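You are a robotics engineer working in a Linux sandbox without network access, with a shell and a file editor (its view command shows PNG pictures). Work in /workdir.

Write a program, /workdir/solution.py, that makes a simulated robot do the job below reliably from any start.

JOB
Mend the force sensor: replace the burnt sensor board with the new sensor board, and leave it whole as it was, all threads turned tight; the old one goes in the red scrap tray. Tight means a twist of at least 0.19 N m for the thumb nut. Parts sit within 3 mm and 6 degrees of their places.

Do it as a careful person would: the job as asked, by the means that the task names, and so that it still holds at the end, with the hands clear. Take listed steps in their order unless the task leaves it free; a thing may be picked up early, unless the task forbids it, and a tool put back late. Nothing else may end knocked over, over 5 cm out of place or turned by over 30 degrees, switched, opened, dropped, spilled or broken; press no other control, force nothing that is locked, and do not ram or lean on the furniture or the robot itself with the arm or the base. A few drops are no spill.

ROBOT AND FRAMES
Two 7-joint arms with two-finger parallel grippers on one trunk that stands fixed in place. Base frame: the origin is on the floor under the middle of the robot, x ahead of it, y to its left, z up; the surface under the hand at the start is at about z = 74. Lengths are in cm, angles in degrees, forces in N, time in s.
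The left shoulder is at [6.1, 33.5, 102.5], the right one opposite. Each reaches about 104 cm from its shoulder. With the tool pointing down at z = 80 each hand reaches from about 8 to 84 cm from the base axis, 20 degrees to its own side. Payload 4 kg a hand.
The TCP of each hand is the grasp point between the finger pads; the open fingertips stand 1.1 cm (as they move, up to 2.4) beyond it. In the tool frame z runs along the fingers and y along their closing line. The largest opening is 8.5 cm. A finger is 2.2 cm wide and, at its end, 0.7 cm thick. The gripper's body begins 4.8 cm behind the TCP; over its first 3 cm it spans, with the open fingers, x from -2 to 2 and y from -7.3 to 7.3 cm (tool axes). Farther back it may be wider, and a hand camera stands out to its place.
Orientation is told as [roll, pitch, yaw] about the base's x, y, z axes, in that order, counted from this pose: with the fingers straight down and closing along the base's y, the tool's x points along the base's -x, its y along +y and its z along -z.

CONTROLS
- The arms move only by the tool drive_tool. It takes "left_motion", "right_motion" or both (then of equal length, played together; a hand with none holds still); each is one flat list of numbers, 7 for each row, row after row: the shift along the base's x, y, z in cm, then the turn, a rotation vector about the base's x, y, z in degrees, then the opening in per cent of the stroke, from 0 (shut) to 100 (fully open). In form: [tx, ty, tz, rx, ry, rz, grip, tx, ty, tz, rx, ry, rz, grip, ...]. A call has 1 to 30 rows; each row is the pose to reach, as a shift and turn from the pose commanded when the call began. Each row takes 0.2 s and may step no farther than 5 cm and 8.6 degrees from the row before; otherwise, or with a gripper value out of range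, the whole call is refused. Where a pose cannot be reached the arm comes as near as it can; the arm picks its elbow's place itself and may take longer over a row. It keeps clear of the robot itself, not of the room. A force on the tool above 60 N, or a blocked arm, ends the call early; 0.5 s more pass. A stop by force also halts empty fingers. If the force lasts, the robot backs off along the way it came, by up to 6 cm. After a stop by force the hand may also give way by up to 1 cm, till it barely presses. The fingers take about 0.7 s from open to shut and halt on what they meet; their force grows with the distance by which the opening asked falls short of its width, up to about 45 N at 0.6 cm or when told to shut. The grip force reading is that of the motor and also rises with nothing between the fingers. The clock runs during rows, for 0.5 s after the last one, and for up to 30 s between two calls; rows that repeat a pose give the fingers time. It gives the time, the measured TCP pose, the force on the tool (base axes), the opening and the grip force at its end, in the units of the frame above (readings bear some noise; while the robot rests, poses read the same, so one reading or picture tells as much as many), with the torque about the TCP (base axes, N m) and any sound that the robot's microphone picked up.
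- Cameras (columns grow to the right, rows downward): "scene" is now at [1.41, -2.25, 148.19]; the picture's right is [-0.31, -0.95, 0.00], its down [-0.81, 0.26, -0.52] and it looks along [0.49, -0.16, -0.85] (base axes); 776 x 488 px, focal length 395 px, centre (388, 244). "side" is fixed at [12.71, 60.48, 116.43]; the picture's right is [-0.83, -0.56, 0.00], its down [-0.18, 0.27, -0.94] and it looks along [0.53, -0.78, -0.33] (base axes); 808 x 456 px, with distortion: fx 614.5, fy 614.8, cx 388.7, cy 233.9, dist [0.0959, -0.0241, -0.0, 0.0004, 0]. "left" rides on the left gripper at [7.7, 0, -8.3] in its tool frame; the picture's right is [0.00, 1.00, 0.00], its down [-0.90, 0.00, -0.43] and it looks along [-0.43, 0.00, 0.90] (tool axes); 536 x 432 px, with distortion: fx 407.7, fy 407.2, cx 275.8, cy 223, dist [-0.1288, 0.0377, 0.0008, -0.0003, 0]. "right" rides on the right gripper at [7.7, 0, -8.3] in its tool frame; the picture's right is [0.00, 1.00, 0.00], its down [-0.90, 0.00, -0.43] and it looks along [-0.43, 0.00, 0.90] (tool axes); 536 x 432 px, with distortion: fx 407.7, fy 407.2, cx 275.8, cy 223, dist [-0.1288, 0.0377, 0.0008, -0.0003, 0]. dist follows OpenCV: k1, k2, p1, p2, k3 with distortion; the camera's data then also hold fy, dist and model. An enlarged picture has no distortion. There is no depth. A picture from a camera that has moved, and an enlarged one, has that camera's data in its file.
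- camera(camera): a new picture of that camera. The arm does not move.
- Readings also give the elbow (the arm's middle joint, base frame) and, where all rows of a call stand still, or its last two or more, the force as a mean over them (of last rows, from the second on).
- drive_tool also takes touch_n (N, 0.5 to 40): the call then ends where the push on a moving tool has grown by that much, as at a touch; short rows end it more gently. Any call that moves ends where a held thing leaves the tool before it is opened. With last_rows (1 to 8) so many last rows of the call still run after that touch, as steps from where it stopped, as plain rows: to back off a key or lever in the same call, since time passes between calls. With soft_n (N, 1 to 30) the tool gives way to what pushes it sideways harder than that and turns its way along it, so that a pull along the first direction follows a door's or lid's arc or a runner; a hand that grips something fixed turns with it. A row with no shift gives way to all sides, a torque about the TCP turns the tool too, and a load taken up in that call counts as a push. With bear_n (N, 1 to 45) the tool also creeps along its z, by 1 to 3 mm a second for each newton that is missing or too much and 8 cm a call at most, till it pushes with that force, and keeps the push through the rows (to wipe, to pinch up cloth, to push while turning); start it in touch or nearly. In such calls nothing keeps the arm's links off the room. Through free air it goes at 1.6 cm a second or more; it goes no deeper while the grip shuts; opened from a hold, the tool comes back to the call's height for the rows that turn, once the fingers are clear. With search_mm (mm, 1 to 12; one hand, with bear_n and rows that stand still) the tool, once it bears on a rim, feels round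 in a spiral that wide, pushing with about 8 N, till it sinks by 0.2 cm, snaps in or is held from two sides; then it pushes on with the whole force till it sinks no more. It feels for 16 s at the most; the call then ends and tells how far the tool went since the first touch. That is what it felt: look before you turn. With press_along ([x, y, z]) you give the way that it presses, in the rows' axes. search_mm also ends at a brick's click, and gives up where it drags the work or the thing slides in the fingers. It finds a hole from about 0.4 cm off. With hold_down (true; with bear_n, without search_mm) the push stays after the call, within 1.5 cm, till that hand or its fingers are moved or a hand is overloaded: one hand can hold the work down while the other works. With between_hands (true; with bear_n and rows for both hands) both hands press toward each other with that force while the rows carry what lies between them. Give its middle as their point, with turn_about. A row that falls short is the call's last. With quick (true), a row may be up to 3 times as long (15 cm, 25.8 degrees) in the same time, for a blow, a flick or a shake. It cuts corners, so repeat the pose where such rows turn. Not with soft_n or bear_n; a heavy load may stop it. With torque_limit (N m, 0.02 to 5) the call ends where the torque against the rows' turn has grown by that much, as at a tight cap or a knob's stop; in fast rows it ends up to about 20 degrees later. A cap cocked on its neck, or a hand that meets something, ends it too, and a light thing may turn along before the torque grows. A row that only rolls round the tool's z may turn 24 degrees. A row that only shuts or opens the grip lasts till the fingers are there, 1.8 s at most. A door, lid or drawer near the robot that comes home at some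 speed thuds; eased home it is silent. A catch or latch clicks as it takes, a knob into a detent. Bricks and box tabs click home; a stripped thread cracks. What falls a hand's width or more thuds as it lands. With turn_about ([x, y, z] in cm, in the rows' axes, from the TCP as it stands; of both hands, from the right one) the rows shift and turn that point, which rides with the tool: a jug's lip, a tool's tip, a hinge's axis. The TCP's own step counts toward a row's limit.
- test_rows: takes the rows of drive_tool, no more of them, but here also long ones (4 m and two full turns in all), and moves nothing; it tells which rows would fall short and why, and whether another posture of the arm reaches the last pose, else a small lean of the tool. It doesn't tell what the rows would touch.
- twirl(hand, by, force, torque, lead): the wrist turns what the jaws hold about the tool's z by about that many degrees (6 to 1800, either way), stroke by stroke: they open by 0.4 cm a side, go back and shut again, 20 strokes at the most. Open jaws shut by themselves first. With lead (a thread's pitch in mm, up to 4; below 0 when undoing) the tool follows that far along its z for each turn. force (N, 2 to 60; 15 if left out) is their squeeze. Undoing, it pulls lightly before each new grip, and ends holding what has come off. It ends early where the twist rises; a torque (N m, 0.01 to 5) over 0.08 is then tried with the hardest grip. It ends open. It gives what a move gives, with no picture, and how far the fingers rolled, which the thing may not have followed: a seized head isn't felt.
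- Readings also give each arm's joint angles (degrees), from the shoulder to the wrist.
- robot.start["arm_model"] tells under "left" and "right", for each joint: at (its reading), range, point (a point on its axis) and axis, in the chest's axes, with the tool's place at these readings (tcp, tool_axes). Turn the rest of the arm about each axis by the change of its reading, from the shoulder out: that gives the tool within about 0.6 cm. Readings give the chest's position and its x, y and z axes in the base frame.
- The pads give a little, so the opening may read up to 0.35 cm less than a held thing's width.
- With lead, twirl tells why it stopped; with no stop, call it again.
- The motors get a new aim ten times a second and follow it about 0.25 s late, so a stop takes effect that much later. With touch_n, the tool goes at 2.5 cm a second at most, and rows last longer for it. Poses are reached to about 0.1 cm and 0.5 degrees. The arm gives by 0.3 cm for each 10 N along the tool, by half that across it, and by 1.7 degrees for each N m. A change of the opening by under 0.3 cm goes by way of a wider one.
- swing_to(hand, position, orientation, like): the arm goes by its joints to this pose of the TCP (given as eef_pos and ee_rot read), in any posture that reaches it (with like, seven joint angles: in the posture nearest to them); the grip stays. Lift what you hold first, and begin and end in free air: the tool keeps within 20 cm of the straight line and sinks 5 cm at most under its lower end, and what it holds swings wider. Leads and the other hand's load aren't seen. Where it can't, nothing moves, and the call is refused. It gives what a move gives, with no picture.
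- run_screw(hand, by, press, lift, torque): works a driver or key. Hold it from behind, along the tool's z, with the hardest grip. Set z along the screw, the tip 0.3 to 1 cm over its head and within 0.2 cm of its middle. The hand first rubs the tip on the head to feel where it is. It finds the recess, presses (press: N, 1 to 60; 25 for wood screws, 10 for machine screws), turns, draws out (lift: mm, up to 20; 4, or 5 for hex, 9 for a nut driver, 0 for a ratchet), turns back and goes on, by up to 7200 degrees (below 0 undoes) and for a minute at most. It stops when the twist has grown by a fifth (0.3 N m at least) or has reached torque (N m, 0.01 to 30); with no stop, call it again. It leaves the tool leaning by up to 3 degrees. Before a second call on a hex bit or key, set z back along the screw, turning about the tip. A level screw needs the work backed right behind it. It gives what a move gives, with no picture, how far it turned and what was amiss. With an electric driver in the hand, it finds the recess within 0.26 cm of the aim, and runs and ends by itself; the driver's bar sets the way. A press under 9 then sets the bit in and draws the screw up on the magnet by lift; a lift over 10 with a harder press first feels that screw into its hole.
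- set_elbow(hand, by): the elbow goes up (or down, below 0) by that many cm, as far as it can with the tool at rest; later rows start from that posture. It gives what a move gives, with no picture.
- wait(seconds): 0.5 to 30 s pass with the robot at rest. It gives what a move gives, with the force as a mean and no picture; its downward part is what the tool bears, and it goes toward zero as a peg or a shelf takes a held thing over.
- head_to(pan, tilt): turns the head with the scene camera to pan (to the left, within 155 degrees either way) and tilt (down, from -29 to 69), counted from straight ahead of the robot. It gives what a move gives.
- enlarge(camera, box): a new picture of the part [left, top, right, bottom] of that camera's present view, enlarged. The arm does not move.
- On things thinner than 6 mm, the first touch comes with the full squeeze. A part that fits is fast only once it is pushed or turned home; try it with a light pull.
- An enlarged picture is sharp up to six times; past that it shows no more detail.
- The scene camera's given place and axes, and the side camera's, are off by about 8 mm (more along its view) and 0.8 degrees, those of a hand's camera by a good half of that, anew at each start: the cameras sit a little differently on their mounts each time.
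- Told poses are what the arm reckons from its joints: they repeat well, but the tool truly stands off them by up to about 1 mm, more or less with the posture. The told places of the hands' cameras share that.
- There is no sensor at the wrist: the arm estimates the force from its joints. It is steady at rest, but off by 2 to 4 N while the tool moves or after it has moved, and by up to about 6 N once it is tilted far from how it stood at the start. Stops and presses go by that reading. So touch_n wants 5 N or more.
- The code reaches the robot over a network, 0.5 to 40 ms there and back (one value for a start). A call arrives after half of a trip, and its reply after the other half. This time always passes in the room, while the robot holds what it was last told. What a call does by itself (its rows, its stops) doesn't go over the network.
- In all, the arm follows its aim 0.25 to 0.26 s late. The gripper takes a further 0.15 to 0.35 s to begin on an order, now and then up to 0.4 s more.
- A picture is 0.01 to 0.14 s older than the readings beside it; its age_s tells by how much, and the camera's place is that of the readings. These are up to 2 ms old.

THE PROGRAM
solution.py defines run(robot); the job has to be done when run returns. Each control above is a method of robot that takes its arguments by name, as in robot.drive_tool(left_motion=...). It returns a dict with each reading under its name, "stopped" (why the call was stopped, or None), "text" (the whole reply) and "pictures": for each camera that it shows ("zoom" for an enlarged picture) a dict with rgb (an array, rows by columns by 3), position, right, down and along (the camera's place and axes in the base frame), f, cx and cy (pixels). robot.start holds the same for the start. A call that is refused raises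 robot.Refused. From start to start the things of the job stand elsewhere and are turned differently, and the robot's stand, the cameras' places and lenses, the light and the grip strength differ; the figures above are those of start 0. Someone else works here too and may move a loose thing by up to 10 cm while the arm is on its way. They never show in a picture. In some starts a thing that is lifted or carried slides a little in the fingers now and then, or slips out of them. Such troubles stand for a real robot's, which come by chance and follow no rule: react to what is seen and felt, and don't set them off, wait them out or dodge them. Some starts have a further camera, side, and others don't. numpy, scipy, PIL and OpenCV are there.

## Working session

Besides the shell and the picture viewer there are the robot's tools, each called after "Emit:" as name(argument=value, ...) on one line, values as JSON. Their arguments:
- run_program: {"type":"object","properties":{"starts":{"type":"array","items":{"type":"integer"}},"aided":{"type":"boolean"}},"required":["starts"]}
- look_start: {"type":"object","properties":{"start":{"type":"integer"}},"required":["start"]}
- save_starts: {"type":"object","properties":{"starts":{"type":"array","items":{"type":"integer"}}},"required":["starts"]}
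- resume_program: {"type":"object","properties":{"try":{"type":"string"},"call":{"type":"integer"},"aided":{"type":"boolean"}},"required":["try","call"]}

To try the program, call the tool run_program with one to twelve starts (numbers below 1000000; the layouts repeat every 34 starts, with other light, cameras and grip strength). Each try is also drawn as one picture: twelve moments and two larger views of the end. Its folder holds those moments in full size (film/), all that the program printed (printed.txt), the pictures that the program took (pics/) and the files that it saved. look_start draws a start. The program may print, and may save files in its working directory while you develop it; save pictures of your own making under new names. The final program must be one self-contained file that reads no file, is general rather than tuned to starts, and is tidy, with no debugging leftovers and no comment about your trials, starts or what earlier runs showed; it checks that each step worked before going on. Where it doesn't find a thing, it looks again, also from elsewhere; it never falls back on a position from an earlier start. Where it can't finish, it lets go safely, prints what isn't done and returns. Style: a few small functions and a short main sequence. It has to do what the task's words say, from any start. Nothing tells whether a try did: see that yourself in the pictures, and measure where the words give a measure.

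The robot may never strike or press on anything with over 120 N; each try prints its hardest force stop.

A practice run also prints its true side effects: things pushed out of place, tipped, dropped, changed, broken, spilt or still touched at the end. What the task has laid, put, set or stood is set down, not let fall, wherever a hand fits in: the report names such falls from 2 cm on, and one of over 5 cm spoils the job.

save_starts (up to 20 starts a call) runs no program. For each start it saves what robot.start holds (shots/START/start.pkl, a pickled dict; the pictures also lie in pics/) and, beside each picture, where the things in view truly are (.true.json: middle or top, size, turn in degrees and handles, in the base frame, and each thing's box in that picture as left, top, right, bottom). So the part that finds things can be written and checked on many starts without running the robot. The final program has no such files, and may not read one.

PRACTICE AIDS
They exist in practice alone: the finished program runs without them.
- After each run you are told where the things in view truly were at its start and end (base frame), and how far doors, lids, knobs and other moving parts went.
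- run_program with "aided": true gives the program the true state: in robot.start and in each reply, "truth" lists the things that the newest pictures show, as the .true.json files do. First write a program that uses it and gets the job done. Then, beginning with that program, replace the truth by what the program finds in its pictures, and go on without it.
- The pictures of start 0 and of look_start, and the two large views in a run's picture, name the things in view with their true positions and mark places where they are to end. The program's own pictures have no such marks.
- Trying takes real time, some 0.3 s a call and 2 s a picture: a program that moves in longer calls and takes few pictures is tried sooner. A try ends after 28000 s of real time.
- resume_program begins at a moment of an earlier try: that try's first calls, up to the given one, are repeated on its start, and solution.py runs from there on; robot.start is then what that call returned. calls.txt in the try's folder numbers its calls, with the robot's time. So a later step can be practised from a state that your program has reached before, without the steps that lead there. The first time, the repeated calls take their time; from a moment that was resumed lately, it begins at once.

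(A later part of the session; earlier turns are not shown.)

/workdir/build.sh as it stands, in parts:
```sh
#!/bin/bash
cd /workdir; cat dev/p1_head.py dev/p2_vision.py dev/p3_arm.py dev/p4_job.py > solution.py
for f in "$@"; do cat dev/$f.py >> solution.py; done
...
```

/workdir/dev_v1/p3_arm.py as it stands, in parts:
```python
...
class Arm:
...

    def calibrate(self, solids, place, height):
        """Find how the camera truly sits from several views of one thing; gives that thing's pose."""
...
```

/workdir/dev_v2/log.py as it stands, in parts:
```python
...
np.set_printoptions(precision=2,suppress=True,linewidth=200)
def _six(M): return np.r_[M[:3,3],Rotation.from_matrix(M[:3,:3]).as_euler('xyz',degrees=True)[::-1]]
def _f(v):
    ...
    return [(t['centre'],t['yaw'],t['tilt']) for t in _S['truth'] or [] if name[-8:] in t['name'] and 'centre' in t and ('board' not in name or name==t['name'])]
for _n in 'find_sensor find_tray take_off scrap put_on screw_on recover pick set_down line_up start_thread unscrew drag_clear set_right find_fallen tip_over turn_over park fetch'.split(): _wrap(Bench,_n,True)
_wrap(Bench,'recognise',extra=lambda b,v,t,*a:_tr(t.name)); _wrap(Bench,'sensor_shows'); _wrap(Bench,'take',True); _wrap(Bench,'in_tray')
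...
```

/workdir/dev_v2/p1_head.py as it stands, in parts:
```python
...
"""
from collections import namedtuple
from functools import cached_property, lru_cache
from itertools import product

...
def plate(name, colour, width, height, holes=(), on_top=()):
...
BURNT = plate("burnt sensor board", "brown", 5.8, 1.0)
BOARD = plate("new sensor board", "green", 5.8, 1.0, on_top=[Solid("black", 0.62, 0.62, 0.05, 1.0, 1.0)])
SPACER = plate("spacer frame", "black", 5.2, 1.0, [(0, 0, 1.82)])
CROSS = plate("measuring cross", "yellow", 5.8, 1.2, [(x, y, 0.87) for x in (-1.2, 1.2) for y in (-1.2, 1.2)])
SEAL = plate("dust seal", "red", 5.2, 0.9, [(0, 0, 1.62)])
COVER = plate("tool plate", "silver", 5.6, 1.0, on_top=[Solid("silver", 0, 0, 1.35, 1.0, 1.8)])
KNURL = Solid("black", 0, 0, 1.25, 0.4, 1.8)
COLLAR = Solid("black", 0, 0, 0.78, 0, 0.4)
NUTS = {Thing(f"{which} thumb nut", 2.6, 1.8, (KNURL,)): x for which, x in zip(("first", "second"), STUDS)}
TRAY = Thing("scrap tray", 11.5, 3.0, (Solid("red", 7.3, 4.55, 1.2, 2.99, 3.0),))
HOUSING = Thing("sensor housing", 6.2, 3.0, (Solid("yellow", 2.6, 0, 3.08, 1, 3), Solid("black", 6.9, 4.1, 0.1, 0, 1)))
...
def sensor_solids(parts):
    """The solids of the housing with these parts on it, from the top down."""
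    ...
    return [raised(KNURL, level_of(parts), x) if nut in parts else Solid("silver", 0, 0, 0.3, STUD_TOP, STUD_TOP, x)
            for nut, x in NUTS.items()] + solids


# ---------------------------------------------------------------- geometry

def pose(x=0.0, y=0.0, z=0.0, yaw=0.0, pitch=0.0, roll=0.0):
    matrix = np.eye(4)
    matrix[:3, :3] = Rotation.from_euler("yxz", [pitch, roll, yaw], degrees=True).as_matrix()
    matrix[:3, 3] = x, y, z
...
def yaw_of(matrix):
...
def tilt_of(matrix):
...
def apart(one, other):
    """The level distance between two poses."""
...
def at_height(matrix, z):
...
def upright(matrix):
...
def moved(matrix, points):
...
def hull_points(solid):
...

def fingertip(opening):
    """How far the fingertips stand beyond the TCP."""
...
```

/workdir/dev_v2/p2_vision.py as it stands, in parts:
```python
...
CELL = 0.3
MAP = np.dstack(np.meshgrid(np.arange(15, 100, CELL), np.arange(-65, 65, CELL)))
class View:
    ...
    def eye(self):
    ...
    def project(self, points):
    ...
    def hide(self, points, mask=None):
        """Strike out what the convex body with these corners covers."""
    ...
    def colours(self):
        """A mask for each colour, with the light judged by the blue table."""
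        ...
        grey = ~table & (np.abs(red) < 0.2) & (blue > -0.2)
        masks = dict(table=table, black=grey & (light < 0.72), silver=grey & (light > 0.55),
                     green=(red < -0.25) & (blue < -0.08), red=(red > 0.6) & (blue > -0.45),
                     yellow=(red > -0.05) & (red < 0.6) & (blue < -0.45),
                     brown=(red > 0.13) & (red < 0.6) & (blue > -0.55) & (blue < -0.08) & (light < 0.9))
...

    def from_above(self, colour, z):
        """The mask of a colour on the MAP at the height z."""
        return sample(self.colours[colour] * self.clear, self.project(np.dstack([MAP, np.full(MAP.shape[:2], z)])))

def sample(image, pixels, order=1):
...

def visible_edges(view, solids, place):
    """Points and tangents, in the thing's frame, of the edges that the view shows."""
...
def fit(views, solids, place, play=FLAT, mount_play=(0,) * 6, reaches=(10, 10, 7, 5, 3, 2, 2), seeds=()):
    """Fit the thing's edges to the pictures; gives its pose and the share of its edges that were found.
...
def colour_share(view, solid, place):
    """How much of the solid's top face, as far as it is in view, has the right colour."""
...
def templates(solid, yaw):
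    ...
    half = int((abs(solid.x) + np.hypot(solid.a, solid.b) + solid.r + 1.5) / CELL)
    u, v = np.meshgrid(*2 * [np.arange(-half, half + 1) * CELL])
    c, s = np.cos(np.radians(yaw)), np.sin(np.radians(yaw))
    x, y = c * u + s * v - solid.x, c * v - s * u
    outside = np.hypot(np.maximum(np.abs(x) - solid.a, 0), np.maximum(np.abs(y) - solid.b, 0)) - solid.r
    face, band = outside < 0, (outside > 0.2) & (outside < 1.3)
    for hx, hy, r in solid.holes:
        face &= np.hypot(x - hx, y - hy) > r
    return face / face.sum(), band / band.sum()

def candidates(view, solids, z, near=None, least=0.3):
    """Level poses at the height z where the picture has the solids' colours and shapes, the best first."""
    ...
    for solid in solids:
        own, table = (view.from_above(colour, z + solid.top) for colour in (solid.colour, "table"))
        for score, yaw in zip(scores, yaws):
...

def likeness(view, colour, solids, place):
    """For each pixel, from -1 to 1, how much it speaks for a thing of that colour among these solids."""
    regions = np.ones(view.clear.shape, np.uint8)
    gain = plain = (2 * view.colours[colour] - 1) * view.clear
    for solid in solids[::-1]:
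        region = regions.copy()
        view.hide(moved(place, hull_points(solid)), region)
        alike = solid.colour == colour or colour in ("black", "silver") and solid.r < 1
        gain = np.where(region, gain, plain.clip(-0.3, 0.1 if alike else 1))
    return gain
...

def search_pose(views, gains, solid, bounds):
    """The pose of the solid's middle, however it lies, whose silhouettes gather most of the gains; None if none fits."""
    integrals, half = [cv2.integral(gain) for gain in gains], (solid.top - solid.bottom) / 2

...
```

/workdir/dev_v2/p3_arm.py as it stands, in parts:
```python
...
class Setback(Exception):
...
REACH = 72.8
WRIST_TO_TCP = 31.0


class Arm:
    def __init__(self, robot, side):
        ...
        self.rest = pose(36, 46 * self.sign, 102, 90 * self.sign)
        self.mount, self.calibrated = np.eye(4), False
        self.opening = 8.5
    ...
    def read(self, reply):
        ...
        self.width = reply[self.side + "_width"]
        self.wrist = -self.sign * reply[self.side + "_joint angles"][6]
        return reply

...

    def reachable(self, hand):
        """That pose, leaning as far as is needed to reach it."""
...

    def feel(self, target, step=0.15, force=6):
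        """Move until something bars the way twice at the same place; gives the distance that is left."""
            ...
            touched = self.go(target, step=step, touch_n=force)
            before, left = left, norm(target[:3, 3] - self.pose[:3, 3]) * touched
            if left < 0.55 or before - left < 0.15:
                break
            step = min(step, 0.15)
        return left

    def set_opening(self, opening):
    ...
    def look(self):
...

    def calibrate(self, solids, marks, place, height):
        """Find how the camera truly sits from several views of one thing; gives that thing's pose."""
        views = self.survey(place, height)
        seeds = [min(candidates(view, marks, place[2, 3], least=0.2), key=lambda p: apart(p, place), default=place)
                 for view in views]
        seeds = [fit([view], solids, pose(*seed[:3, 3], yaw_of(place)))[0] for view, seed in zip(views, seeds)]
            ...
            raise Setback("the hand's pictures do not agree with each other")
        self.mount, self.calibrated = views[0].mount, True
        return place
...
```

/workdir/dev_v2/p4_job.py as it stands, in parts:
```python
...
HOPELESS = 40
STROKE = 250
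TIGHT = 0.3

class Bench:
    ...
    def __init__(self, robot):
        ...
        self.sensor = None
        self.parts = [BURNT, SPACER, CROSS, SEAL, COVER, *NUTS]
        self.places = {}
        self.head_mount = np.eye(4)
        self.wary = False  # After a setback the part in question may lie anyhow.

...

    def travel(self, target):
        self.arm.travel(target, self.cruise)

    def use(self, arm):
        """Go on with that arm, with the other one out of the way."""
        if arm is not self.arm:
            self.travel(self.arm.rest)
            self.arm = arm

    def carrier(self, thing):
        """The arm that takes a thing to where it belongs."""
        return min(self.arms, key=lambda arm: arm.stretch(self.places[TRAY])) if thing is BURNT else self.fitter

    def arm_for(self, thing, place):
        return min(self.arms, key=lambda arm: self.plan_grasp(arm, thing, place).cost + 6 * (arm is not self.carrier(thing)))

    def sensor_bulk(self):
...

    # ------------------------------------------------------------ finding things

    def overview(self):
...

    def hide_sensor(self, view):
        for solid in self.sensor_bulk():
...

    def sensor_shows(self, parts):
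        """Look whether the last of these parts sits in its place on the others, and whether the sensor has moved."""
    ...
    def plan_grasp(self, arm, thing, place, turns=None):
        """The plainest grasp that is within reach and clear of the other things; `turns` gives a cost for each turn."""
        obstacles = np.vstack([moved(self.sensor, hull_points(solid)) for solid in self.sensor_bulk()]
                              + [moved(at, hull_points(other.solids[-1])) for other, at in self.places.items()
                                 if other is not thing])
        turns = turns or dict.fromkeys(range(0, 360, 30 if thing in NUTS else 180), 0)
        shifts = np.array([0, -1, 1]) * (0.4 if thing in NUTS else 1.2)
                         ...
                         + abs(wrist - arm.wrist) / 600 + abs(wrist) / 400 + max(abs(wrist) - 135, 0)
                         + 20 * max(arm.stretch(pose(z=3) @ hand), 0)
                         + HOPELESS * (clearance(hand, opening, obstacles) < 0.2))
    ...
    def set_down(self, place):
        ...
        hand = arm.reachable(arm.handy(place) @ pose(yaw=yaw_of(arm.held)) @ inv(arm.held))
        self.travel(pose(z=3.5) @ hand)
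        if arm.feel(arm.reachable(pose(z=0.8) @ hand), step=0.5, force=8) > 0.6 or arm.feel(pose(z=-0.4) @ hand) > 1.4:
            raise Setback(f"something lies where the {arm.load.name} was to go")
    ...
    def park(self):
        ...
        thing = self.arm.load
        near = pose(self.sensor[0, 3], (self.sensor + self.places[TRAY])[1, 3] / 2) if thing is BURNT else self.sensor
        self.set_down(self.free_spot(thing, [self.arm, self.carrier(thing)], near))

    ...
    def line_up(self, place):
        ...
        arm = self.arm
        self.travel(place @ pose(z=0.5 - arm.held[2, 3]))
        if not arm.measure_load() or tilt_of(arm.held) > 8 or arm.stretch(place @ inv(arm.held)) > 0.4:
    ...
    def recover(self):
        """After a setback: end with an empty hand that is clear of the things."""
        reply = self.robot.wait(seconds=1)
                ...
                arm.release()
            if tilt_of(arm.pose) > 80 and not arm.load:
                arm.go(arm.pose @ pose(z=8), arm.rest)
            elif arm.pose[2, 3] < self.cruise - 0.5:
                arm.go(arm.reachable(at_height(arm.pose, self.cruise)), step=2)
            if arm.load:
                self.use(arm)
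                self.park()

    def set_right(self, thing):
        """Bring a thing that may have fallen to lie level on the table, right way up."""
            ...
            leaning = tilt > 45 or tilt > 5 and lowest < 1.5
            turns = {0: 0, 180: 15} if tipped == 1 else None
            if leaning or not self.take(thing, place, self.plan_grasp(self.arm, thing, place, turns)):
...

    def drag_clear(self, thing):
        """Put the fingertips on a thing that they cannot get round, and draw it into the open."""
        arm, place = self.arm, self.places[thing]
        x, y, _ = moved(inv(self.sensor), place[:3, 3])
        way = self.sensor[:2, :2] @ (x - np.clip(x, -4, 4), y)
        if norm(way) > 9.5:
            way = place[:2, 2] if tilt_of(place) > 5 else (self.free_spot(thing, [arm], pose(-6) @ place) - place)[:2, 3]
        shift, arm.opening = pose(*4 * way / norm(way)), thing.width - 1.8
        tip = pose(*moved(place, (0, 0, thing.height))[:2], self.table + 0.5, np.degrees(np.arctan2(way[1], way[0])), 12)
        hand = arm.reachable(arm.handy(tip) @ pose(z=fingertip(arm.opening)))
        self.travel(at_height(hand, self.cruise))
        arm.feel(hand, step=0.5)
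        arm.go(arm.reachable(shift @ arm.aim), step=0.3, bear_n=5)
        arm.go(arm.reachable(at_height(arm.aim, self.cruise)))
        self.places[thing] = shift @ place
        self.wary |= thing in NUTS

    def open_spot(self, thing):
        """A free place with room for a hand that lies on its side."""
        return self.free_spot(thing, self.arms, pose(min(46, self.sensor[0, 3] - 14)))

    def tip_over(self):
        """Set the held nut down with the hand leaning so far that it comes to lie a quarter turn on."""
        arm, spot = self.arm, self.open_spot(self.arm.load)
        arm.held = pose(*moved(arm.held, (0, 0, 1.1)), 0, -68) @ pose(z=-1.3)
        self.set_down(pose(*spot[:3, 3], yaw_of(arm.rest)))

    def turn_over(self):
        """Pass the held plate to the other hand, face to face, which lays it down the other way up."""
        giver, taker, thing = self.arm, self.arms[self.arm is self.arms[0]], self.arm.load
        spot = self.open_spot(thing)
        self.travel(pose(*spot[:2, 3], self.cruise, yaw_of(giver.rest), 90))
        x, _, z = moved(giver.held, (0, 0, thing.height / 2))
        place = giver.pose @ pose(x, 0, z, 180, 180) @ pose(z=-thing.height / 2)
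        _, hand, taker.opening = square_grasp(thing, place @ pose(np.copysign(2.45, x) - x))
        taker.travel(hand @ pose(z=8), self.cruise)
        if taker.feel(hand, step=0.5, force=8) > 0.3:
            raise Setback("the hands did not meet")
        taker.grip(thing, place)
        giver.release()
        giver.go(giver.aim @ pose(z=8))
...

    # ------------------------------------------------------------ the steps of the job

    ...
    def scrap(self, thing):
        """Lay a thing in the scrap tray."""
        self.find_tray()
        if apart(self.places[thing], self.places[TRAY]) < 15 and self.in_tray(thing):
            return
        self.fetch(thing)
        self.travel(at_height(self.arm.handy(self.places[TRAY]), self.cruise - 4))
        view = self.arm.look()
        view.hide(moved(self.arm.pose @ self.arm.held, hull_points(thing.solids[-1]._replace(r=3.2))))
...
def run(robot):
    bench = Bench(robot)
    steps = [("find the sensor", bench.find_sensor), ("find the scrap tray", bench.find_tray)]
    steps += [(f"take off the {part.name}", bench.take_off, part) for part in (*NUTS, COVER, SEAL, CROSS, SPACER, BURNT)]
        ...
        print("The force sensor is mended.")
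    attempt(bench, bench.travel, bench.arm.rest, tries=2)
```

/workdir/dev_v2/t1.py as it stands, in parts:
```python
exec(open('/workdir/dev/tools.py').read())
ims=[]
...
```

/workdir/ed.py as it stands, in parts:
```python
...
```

```bash
cd /workdir && python3 - <<'E'
from ed import *
edit('p1_head.py',
("from collections import namedtuple\n","from collections import namedtuple\nfrom contextlib import suppress\n"),
("def fingertip(opening):",'''def outside(solid, place, points):
    """How far these points of the table lie outside the solid's footprint; below 0 within it."""
    x, y = np.moveaxis((points - place[:2, 3]) @ upright(place)[:2, :2] - (solid.x, 0), -1, 0)
    x, y = np.abs(x) - solid.a, np.abs(y) - solid.b
    return np.hypot(x.clip(0), y.clip(0)) + np.maximum(x, y).clip(max=0) - solid.r


def fingertip(opening):'''))
edit('p2_vision.py',
("""        masks = dict(table=table,""","""        glare = grey & (light > 1.3) & (self.rgb[..., 1] > 170)
        masks = dict(table=table,"""),
("yellow=(red > -0.05) & (red < 0.6) & (blue < -0.45),","yellow=glare | (red > -0.12) & (red < 0.6) & (blue < np.where(light > 1.1, -0.15, -0.45)),"),
('''    def from_above(self, colour, z):
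        """The mask of a colour on the MAP at the height z."""
        return sample(self.colours[colour] * self.clear,''','''    def from_above(self, mask, z):
        """A mask of the picture, laid on the MAP at the height z."""
        return sample(mask * self.clear,'''),
("view.from_above(colour, z + solid.top)","view.from_above(view.colours[colour], z + solid.top)"),
("def visible_edges(",'''def spacing(free):
    """For each cell of the MAP, the distance to the nearest one that is not free."""
    return cv2.distanceTransform(cv2.medianBlur((free > 0.5).astype(np.uint8), 7), cv2.DIST_L2, 5) * CELL


def alike(colour, solid):
    """Whether that solid may be taken for something of this colour."""
    both = {colour, solid.colour}
    return len(both) == 1 or both == {"silver", "yellow"} or both == {"silver", "black"} and solid.r < 1


def visible_edges('''),
("""    u, v = np.meshgrid(*2 * [np.arange(-half, half + 1) * CELL])
    c, s = np.cos(np.radians(yaw)), np.sin(np.radians(yaw))
    x, y = c * u + s * v - solid.x, c * v - s * u
    outside = np.hypot(np.maximum(np.abs(x) - solid.a, 0), np.maximum(np.abs(y) - solid.b, 0)) - solid.r
    face, band = outside < 0, (outside > 0.2) & (outside < 1.3)
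    for hx, hy, r in solid.holes:
        face &= np.hypot(x - hx, y - hy) > r
""","""    cells, place = np.dstack(np.meshgrid(*2 * [np.arange(-half, half + 1) * CELL])), pose(yaw=yaw)
    distance = outside(solid, place, cells)
    face, band = distance < 0, (distance > 0.2) & (distance < 1.3)
    for x, y, r in solid.holes:
        face &= norm(cells - place[:2, :2] @ (x, y), axis=2) > r
"""),
('''def likeness(view, colour, solids, place):
    """For each pixel, from -1 to 1, how much it speaks for a thing of that colour among these solids."""
    regions = np.ones(view.clear.shape, np.uint8)
''','''def likeness(view, colour, surroundings):
    """For each pixel, from -1 to 1, how much it speaks for a thing of that colour among these (solid, pose)."""
'''),
("""    for solid in solids[::-1]:
        region = regions.copy()
""","""    for solid, place in surroundings[::-1]:
        region = np.ones_like(view.clear)
"""),
("""        alike = solid.colour == colour or colour in ("black", "silver") and solid.r < 1
        gain = np.where(region, gain, plain.clip(-0.3, 0.1 if alike else 1))""","""        gain = np.where(region, gain, plain.clip(-0.3, 0.1 if alike(colour, solid) else 1))"""),
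('''def search_pose(views, gains, solid, bounds):
    """The pose of the solid's middle, however it lies, whose silhouettes gather most of the gains; None if none fits."""
''','''def search_pose(views, gains, solid, space):
    """The pose of the solid's middle, near one of the points in `space`, at which its silhouettes gather
    most of the gains; None if none fits."""
    votes = sum(sample(cv2.GaussianBlur(gain, (0, 0), 8 * solid.r), view.project(space)) for view, gain in zip(views, gains))
    bounds = [*(space[votes.argmax(), :, None] + np.array([-1, 1]) * (solid.a + solid.r)),
              (-100, 100), (-100, 100), (-90, 90) if solid.a else (0, 0)]
'''))
edit('p3_arm.py',
("WRIST_TO_TCP = 31.0\n","WRIST_TO_TCP = 31.0\nREST_JOINTS = [-24, 5, 0, 107, 0, 69, 114]\n"),
("self.mount, self.calibrated = np.eye(4), False","self.mount = np.eye(4)"),
("self.mount, self.calibrated = views[0].mount, True","self.mount = views[0].mount"),
("""        self.wrist = -self.sign * reply[self.side + "_joint angles"][6]
""","""        self.joints = np.array(reply[self.side + "_joint angles"])
        self.wrist = -self.sign * self.joints[6]
"""),
('''    def reachable(self, hand):''','''    def crossing(self, points):
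        """By how many degrees these points lie too far across the robot's chest."""
        return np.degrees(np.arctan2(self.sign * (self.shoulder[1] - points[..., 1]), points[..., 0] - self.shoulder[0])) - 50

    def reachable(self, hand):'''),
('''    def feel(self, target''','''    def retire(self, height):
        """Go out of the way, and into a plain posture."""
        if norm(self.pose - self.rest) > 1:
            self.travel(self.rest, height)
        if np.abs(self.joints - REST_JOINTS).max() > 30:
            with suppress(self.robot.Refused):
                self.read(self.robot.swing_to(hand=self.side, position=self.rest[:3, 3].tolist(),
                                              orientation=[0, 0, 90 * self.sign], like=REST_JOINTS))

    def feel(self, target'''),
("""            before, left = left, norm(target[:3, 3] - self.pose[:3, 3]) * touched
            if left < 0.55 or before - left < 0.15:
                break
            step = min(step, 0.15)
        return left
""","""            before, left = left, norm(target[:3, 3] - self.pose[:3, 3])
            if not touched or left < 0.55 or before - left < 0.15:
                break
            step = min(step, 0.15)
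        return left if touched or left > 1 else 0
"""),
('''    def calibrate(self, solids, marks, place, height):
        """Find how the camera truly sits from several views of one thing; gives that thing's pose."""''','''    def calibrate(self, solids, marks, place, height):
        """Find how the camera truly sits from several views of the sensor; gives the sensor's pose."""'''))

edit('p4_job.py',
("""        self.head_mount = np.eye(4)
""","""        self.open_space = None  # On the MAP: the distance to the table's edge and to things that are not of the job.
        self.first_overview = None
        self.head_mount = np.eye(4)
"""),
("""    def travel(self, target):
        self.arm.travel(target, self.cruise)
""",'''    def travel(self, target):
        self.arm.travel(target, self.cruise)

    def carry(self, target):
        """Take the load to the target just above the table, and higher only past what stands in the way."""
        arm, low = self.arm, self.table + 4 - self.arm.held[2, 3]
        if apart(arm.aim, target) < 1.5 or max(tilt_of(arm.aim), tilt_of(target)) > 25:
            return self.travel(target)
        line = np.linspace(arm.coordinates(arm.aim), arm.coordinates(target), 60)
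        tight = line[at_cells(self.room([]), line) < (5.5 if arm.load in NUTS else 7)]
        corners = [(line[0], low), (line[-1], low)]
        if len(tight):
            corners[1:1] = [(tight[0], low), (tight[0], self.cruise), (tight[-1], self.cruise), (tight[-1], low)]
            corners = corners[2 * np.allclose(tight[0], line[0]):6 - 2 * np.allclose(tight[-1], line[-1])]
        arm.go(*[arm.reachable(at_height(pose(*c), z)) for c, z in corners], arm.reachable(target), step=3)
'''),
("            self.travel(self.arm.rest)\n            self.arm = arm","            self.arm.retire(self.cruise)\n            self.arm = arm"),
("    # ------------------------------------------------------------ finding things\n",'''    def others(self, thing):
        """The bodies and poses of the other loose things."""
        return [(other.solids[-1], place) for other, place in self.places.items() if other is not thing]

    def surroundings(self, thing):
        return [(solid, self.sensor) for solid in self.sensor_bulk()] + self.others(thing)

    def room(self, bodies):
        """For each cell of the MAP, how far it is from the sensor, from these bodies and from what else is in the way."""
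        return np.min([self.open_space] + [outside(*body, MAP) for body in [(HOUSING.solids[-1], self.sensor), *bodies]], 0)

    # ------------------------------------------------------------ finding things
'''))
swap('p4_job.py',"    def hide_sensor(","    def sensor_shows(",'''    def hide_likes(self, view, thing):
        """Strike the sensor out of a picture, and whatever else might be taken for that thing."""
        for solid, place in self.surroundings(thing):
            if place is self.sensor or alike(thing.solids[-1].colour, solid):
                view.hide(moved(place, hull_points(solid)))
        return view

    def look_round(self):
        """Find the sensor and the tray with the head's camera, and note what else stands on the table."""
        for arm in self.arms:
            arm.retire(self.cruise)
        for pan, tilt in ((0, 54), (25, 48), (-25, 48)):
            self.robot.head_to(pan=pan, tilt=tilt)
            view = self.first_overview = self.overview()
            sensors = candidates(view, SENSOR_MARKS, self.table, least=0.2)
            trays = candidates(view, TRAY.solids, self.table)
            if sensors and trays:
                break
        else:
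            raise Setback("the sensor or the scrap tray is nowhere to be seen")
        self.sensor, self.places = sensors[0], {TRAY: trays[0]}
        self.places.update(zip([BOARD], candidates(view, BOARD.solids[-1:], self.table)))
        self.fitter = min(self.arms, key=lambda arm: arm.stretch(self.sensor))
        foreign = (sum(view.colours[colour] for colour in ("table", "green", "red")) == 0).astype(np.uint8)
        for solid in self.sensor_bulk():
            view.hide(moved(self.sensor, hull_points(solid._replace(r=solid.r + 1.5))), foreign)
        view.clear &= 1 - cv2.morphologyEx(foreign, cv2.MORPH_OPEN, np.ones((5, 5), np.uint8))
        self.open_space = spacing(view.from_above(1.0, self.table))

    def measure_up(self):
        """Feel the table's height, and measure the sensor's place and the hands' cameras against each other."""
        self.use(self.fitter)
        self.feel_table()
        rough = sensor = at_height(self.sensor, self.table)
        solids = sensor_solids(self.parts)
        for arm in sorted(self.arms, key=lambda arm: arm is self.fitter):
            self.use(arm)
            arm.opening = 8.5
            self.travel(at_height(arm.handy(sensor), self.cruise + 5))
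            view = arm.look()
            closer = candidates(view, SENSOR_MARKS, self.table, least=0.2)
            if not closer:
                raise Setback("the hand's camera does not show the sensor")
            sensor = arm.calibrate(solids, fit([view], solids, arm.handy(closer[0]))[0], self.cruise)
        self.sensor = sensor
        seen, true = (moved(inv(self.first_overview.told), moved(p, (0, 0, 7))) for p in (rough, sensor))
        self.head_mount[:3, :3] = Rotation.from_rotvec(np.cross(seen, true) / norm(seen) / norm(true)).as_matrix()
        self.open_space = spacing(self.first_overview.from_above(1.0, self.table))

    def feel_table(self):
        spot = self.free_spot(next(iter(NUTS)), [self.arm], pose(-20) @ self.sensor) @ pose(z=fingertip(3))
        self.arm.opening = 3
        self.travel(pose(z=2) @ spot)
        if not self.arm.feel(pose(z=-2) @ spot):
            raise Setback("the table is not where it should be")
        self.table = self.arm.pose[2, 3] - fingertip(3)

    def free_spot(self, thing, arms, near):
        """A bare place on the table that these arms reach, beside or in front of `near`."""
        room = self.room(self.others(thing))
        if self.wary:
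            view = self.overview()
            room = np.minimum(room, spacing(view.from_above(view.colours["table"], self.table)))
        lack = np.maximum((6.5 if thing in NUTS else 8.5) - room, 0)
        crowding = np.maximum((0 if thing in NUTS else 21) - norm(MAP - self.sensor[:2, 3], axis=2), 0)
        good = (lack < 2) & (MAP[..., 0] > 34) & (MAP[..., 0] < near[0, 3] + 1)
        for arm in arms:
            good &= (np.abs(norm(MAP - arm.shoulder[:2], axis=2) - 52) < 16) & (arm.crossing(MAP) < 0)
        if not good.any():
            raise Setback("there is no free place on the table")
        cost = norm(MAP - near[:2, 3], axis=2) + 20 * lack + 4 * crowding
        return arms[0].handy(pose(*MAP[good][cost[good].argmin()], self.table, yaw_of(self.sensor)))

    def recognise(self, view, thing, near, rise=0.0):
        """The pose of a thing that lies level on the table in a picture of the hand's camera, or None."""
        face, view = thing.solids[-1], self.hide_likes(deepcopy(view), thing)
        for guess in candidates(view, [face], self.table + rise, near, least=0.15 if thing in (TRAY, BURNT) else 0.3):
            place, share = fit([view], thing.solids, guess)
            if share > 0.5 and colour_share(view, face, place) > 0.6:
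                return pose(*place[:3, 3], yaw_of(guess)) if thing in NUTS else place
        return None

    def guesses(self, thing):
        """Places to look for a thing: where it was, where the head sees its like, and all round the sensor."""
        last = at_height(upright(self.places.get(thing, self.sensor)), self.table)
        if thing in self.places and not self.wary:
            yield last
        self.arm.retire(self.cruise)
        view = self.hide_likes(self.overview(), thing)
        view.clear &= self.first_overview.clear
        yield from candidates(view, thing.solids[-1:], self.table, last, least=0.15)[:3]
        yield last
        for x, y in ((6, 0), (4, -20), (4, 20), (-18, 12), (-18, -12)):
            yield pose(x, y) @ self.sensor

    def find(self, thing):
        """Look a loose thing and its neighbours up from close by, with an arm that reaches it."""
        for guess in self.guesses(thing):
            self.use(self.arm_for(thing, guess))
            self.arm.opening = 8.5
            self.travel(at_height(upright(self.plan_grasp(self.arm, thing, guess).hand), self.cruise))
            view = self.arm.look()
            place = self.recognise(view, thing, guess)
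            if place is not None:
                self.places[thing] = place
                for other in [o for o, at in self.places.items() if 0 < apart(at, place) < 10]:
                    seen = self.recognise(view, other, self.places[other])
                    self.places[other] = self.places[other] if seen is None else seen
                return place
        raise Setback(f"the {thing.name} is nowhere to be seen")

    def make_out(self, views, thing, near):
        """How a thing lies in these pictures: the pose that it would have right way up, and by how many
        quarter turns it is tipped over from that; or None."""
        body = thing.solids[-1]
        gains = [likeness(view, body.colour, self.surroundings(thing)) for view in views]
        cells = MAP[::2, ::2][((norm(MAP - near[:2, 3], axis=2) < 14) & (self.open_space > 0))[::2, ::2]]
        space = np.array([(x, y, self.table + z) for (x, y), z in product(cells, np.arange(0.8, 11, 0.6))])
        middle = search_pose(views, gains, body, space) if len(space) else None
        if middle is None:
            return None
        down, close = pose(z=-(body.bottom + body.top) / 2), (7, 5, 3, 2, 2)
        if thing in NUTS and tilt_of(middle) > 45:
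            ends = [pose(*middle[:3, 3], yaw_of(middle) + turn, -90) @ down for turn in (0, 180)]
            fits = [fit(views, [KNURL, COLLAR], end, (0.3, 0.3, 0.3, 0, 2, 6), reaches=close) for end in ends]
            place, share = max(fits, key=lambda result: result[1])
            place, tipped = upright(place @ inv(down)) @ down, 1
        elif thing in NUTS:
            place, share = fit(views, [body], upright(middle) @ down, (0.3, 0.3, 0.3, 0, 0, 0), reaches=close)
            tipped = 2 * (place[2, 3] < self.table - 0.2)
        else:
            starts = [middle @ down, at_height(upright(middle), self.table)]
            fits = [fit(views, [body], start, (0.5, 0.5, 0.3, 5, 3, 3), reaches=close) for start in starts]
            place, share = max(fits, key=lambda result: result[1])
            marked = fit(views, thing.solids[:1], place, (0.05, 0.05, 0.05, 0, 0, 0), reaches=(3, 2))[1] > 0.4
            tipped = 2 * (len(thing.solids) > 1 and not marked)
        return (place, tipped) if share > 0.45 else None

    def find_fallen(self, thing):
        for guess in self.guesses(thing):
            for _ in range(3):
                self.use(min(self.arms, key=lambda arm: arm.stretch(guess) - 3 * (arm is self.arm)))
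                views = self.arm.survey(pose(*guess[:3, 3], yaw_of(self.sensor)), self.cruise + 3)
                found = self.make_out(views, thing, guess)
                if not found:
                    break
                if apart(found[0], guess) < 5:
                    self.places[thing] = found[0]
                    return found
                guess = found[0]
        raise Setback(f"the {thing.name} is nowhere to be seen")

''')
edit('p1_head.py',("from contextlib import suppress\n","from contextlib import suppress\nfrom copy import deepcopy\n"),
("""            for nut, x in NUTS.items()] + solids

""","""            for nut, x in NUTS.items()] + solids


OLD_PARTS = [BURNT, SPACER, CROSS, SEAL, COVER, *NUTS]
# What the whole sensor is known by from afar: the nuts, the tool plate and the base plate.
SENSOR_MARKS = [sensor_solids(OLD_PARTS)[k] for k in (0, 1, 3, -1)]

"""))
edit('p2_vision.py',("def spacing(",'''def at_cells(chart, points):
    """The values that a chart of the MAP has at these points."""
    return sample(chart, (points[..., :2] - MAP[0, 0]) / CELL)


def spacing('''))
edit('p3_arm.py',("def calibrate(self, solids, marks, place, height)","def calibrate(self, solids, place, height)"),("candidates(view, marks, place[2, 3], least=0.2), key=lambda p: apart(p, place), default=place)\n                 for view in views]","candidates(view, SENSOR_MARKS, place[2, 3], least=0.2), key=lambda p: apart(p, place),\n                     default=place) for view in views]"))
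edit('p4_job.py',
("self.parts = [BURNT, SPACER, CROSS, SEAL, COVER, *NUTS]","self.parts = list(OLD_PARTS)"),
("""        obstacles = np.vstack([moved(self.sensor, hull_points(solid)) for solid in self.sensor_bulk()]
                              + [moved(at, hull_points(other.solids[-1])) for other, at in self.places.items()
                                 if other is not thing])
""","""        obstacles = np.vstack([moved(at, hull_points(solid)) for solid, at in self.surroundings(thing)])
"""),
("+ 20 * max(arm.stretch(pose(z=3) @ hand), 0)","+ 20 * max(arm.stretch(pose(z=3) @ hand), arm.crossing(hand[:3, 3]) - 2, 0)"),
("""        self.travel(pose(z=3.5) @ hand)
""","""        self.carry(pose(z=3.5) @ hand)
"""),
("""        near = pose(self.sensor[0, 3], (self.sensor + self.places[TRAY])[1, 3] / 2) if thing is BURNT else self.sensor
""","""        near = self.sensor @ pose(3 * NUTS.get(thing, 0))
        if thing is BURNT:
            near[1, 3] = (near + self.places[TRAY])[1, 3] / 2
"""),
("        self.travel(place @ pose(z=0.5 - arm.held[2, 3]))","        self.carry(place @ pose(z=0.5 - arm.held[2, 3]))"),
("""            if tilt_of(arm.pose) > 80 and not arm.load:
                arm.go(arm.pose @ pose(z=8), arm.rest)
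            elif arm.pose[2, 3] < self.cruise - 0.5:
                arm.go(arm.reachable(at_height(arm.pose, self.cruise)), step=2)
            if arm.load:
                self.use(arm)
                self.park()
""","""            if tilt_of(arm.pose) > 80 and not arm.load:
                arm.go(arm.pose @ pose(z=8))
            elif arm.pose[2, 3] < self.cruise - 0.5:
                arm.go(arm.reachable(at_height(arm.pose, self.cruise)), step=2)
            if arm.load:
                self.arm = arm
                self.park()
            arm.retire(self.cruise)
"""),
('"""After a setback: end with an empty hand that is clear of the things."""','"""After a setback: end with empty hands that are out of the way."""'),
("{0: 0, 180: 15}","{0: 0, 180: 25}"),
("""        self.find_tray()
        if apart(""","""        self.find(TRAY)
        if apart("""),
("""        self.travel(at_height(self.arm.handy(self.places[TRAY]), self.cruise - 4))
""","""        self.carry(at_height(self.arm.handy(self.places[TRAY]), self.table + 7))
"""),
("""[("find the sensor", bench.find_sensor), ("find the scrap tray", bench.find_tray)]""","""[("find the sensor and the scrap tray", bench.look_round), ("measure the sensor's place", bench.measure_up)]"""),
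("attempt(bench, bench.travel, bench.arm.rest, tries=2)","attempt(bench, bench.arm.retire, bench.cruise, tries=2)"),
("if thing is BURNT else self.fitter","if thing in (BURNT, TRAY) else self.fitter"),
)
swap('p4_job.py',"    def drag_clear(","    # ------------------------------------------------------------ the steps",'''    def drag_clear(self, thing):
        """Put the fingertips on a thing that they cannot get round, and draw it downhill or into the open."""
        arm, place, room = self.arm, self.places[thing], self.room(self.others(thing)).clip(max=3)
        rim = moved(place, hull_points(thing.solids[-1]))
        way = np.degrees(np.arctan2(place[1, 2], place[0, 2]))
        if tilt_of(place) < 7:
            way = max(range(0, 360, 15), key=lambda way: at_cells(room, rim + moved(pose(yaw=way), (DRAG, 0, 0))).sum())
        shift, arm.opening = pose(*moved(pose(yaw=way), (DRAG, 0, 0))), thing.width - 1.8
        tip = arm.handy(pose(*moved(place, (0, 0, thing.height))[:2], self.table + 0.5, way, 12))
        hand = arm.reachable(tip @ pose(z=fingertip(arm.opening)))
        self.travel(at_height(hand, self.cruise))
        arm.feel(hand, step=0.5)
        arm.go(arm.reachable(shift @ arm.aim), step=DRAG / 28, bear_n=8)
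        arm.go(arm.reachable(at_height(arm.aim, self.cruise)))
        self.places[thing] = shift @ place
        self.wary |= thing in NUTS

    @property
    def front(self):
        """A place in front of the robot with room for hands that lie on their sides."""
        return pose(min(48, self.sensor[0, 3] - 13), 0, self.cruise + 4)

    def tip_over(self):
        """Set the held nut down with the hand leaning so far that it comes to lie a quarter turn on."""
        arm = self.arm
        spot = self.free_spot(arm.load, [arm], self.front)
        arm.held = pose(*moved(arm.held, (0, 0, 1.1)), 0, -68) @ pose(z=-1.3)
        self.set_down(pose(*spot[:3, 3], 80 * arm.sign))

    def turn_over(self):
        """Pass the held plate to the other hand, face to face, which lays it down the other way up."""
        giver, taker, thing = self.arm, self.arms[self.arm is self.arms[0]], self.arm.load
        giver.travel(self.front @ pose(yaw=-90 * giver.sign, pitch=-90), self.front[2, 3])
        x, _, z = moved(giver.held, (0, 0, thing.height / 2))
        place = giver.pose @ pose(x, 0, z, 180, 180) @ pose(z=-thing.height / 2)
        _, hand, taker.opening = square_grasp(thing, place @ pose(np.copysign(2.45, x) - x))
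        taker.go(hand @ pose(z=8))
        if taker.feel(hand, step=0.5, force=8) > 0.3:
            raise Setback("the hands did not meet")
        taker.grip(thing, place)
        giver.release()
        giver.go(giver.aim @ pose(z=8))
        self.use(taker)
        taker.go(upright(taker.aim))
        self.park()

''')
edit('p4_job.py',("STROKE = 250\n","DRAG = 4\nSTROKE = 250\n"))
edit('log.py',("find_sensor find_tray","look_round measure_up"),("def _six(M): return np.r_[M[:3,3],Rotation.from_matrix(M[:3,:3]).as_euler('xyz',degrees=True)[::-1]]","def _six(M): return np.r_[M[:3,3],Rotation.from_matrix(M[:3,:3]).as_euler('yxz',degrees=True)[[2,0,1]]]"))
E
./build.sh log; python3 -m pyflakes solution.py 2>&1 | head; grep -n "hide_sensor\|calibrated\|open_spot" solution.py
```

```text
1272 solution.py
python3.13: No module named pyflakes
```

```bash
cd /workdir && python3 - <<'E'
from ed import *
edit('p4_job.py',("pose(-20) @ self.sensor) @","self.sensor) @"))
open('/workdir/dev/tools.py','a').write('''
class FakeRobot:
    Refused=KeyError
    def __init__(s,run):
        s.start=pickle.load(open('/workdir/shots/0/start.pkl','rb'))
        s.pic=load(sorted(f for f in glob.glob(f'/workdir/runs/{run}/pics/*scene.png') if '/000_' not in f)[0])
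    def head_to(s,**k): pass
    def camera(s,camera): return {'pictures':{'scene':s.pic}}
def fake(run):
    b=Bench(FakeRobot(run))
    for a in b.arms: a.retire=lambda h:None
    b.look_round(); return b
def six(M): return np.r_[M[:3,3],Rotation.from_matrix(M[:3,:3]).as_euler('yxz',degrees=True)[[2,0,1]]]
''')
E
cat > t.py <<'E'
exec(open('/workdir/dev/tools.py').read())
ims=[]
for r in sorted(glob.glob('runs/018_*'))+['runs/015_start0','runs/015_start1','runs/015_start14']:
    b=fake(r[5:]); im=(np.dstack([b.open_space.clip(0,8)*25+50*(b.open_space>0)]*3)).astype(np.uint8)
    def mark(t,p,c): im[outside(t.solids[-1],p,MAP)<0]=c
    for t in (*NUTS,COVER,SEAL,CROSS,SPACER,BURNT):
        b.arm=b.fitter; b.arm.load=t; b.set_down=lambda p:b.places.__setitem__(t,p); b.park()
    mark(HOUSING,b.sensor,(255,200,0))
    for t,p in b.places.items(): mark(t,p,(255,0,0) if t is TRAY else (0,160,0) if t is BOARD else (120,60,0) if t is BURNT else (0,0,255))
    ims.append(im.transpose(1,0,2)[::-1,::-1][:,30:-30])
grid(ims,4)
E
python3 t.py
```

```text
Traceback (most recent call last):
  File "/workdir/t.py", line 7, in <module>
    b.arm=b.fitter; b.arm.load=t; b.set_down=lambda p:b.places.__setitem__(t,p); b.park()
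                                                                                 ~~~~~~^^
  File "<string>", line 342, in park
  File "<string>", line 152, in free_spot
Setback: there is no free place on the table
```

View /workdir/v/a.png

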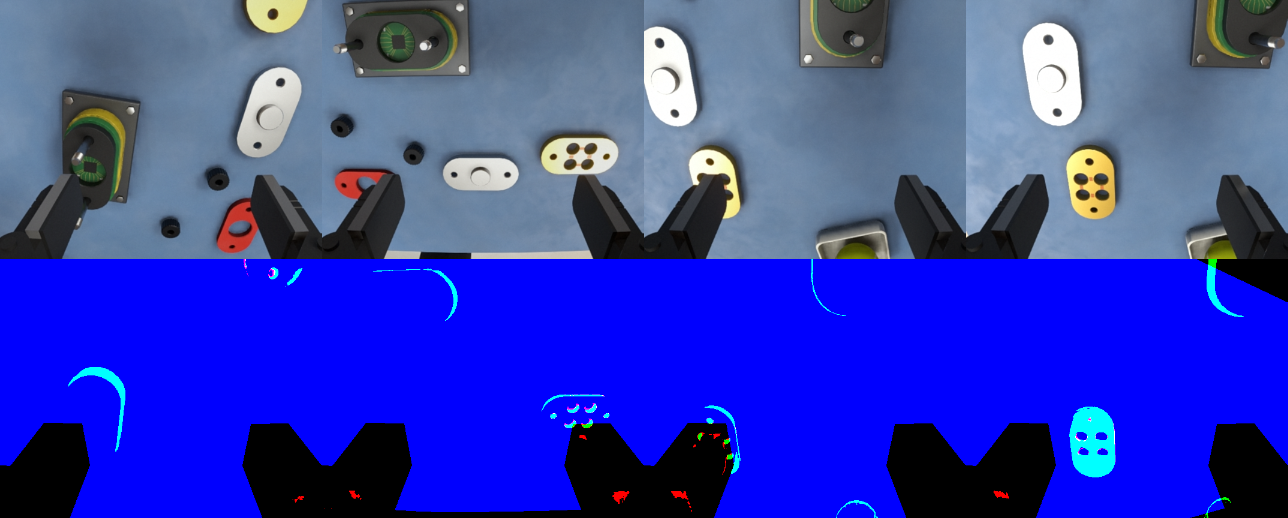

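```bash
cd /workdir && python3 - <<'E'
from ed import *
edit('p4_job.py',("""        near = self.sensor @ pose(3 * NUTS.get(thing, 0))
        if thing is BURNT:
            near[1, 3] = (near + self.places[TRAY])[1, 3] / 2
""","""        carrier = self.carrier(thing)
        near = self.sensor @ pose(3 * NUTS[thing]) if thing in NUTS else pose(-5, 20 * carrier.sign) @ self.sensor
"""),("[self.arm, self.carrier(thing)], near","[self.arm, carrier], near"),
("(6.5 if thing in NUTS else 8.5)","(6 if thing in NUTS else 8)"),("(lack < 2)","(lack < 1.5)"))
E
python3 t.py
```

```text
(no output)
```

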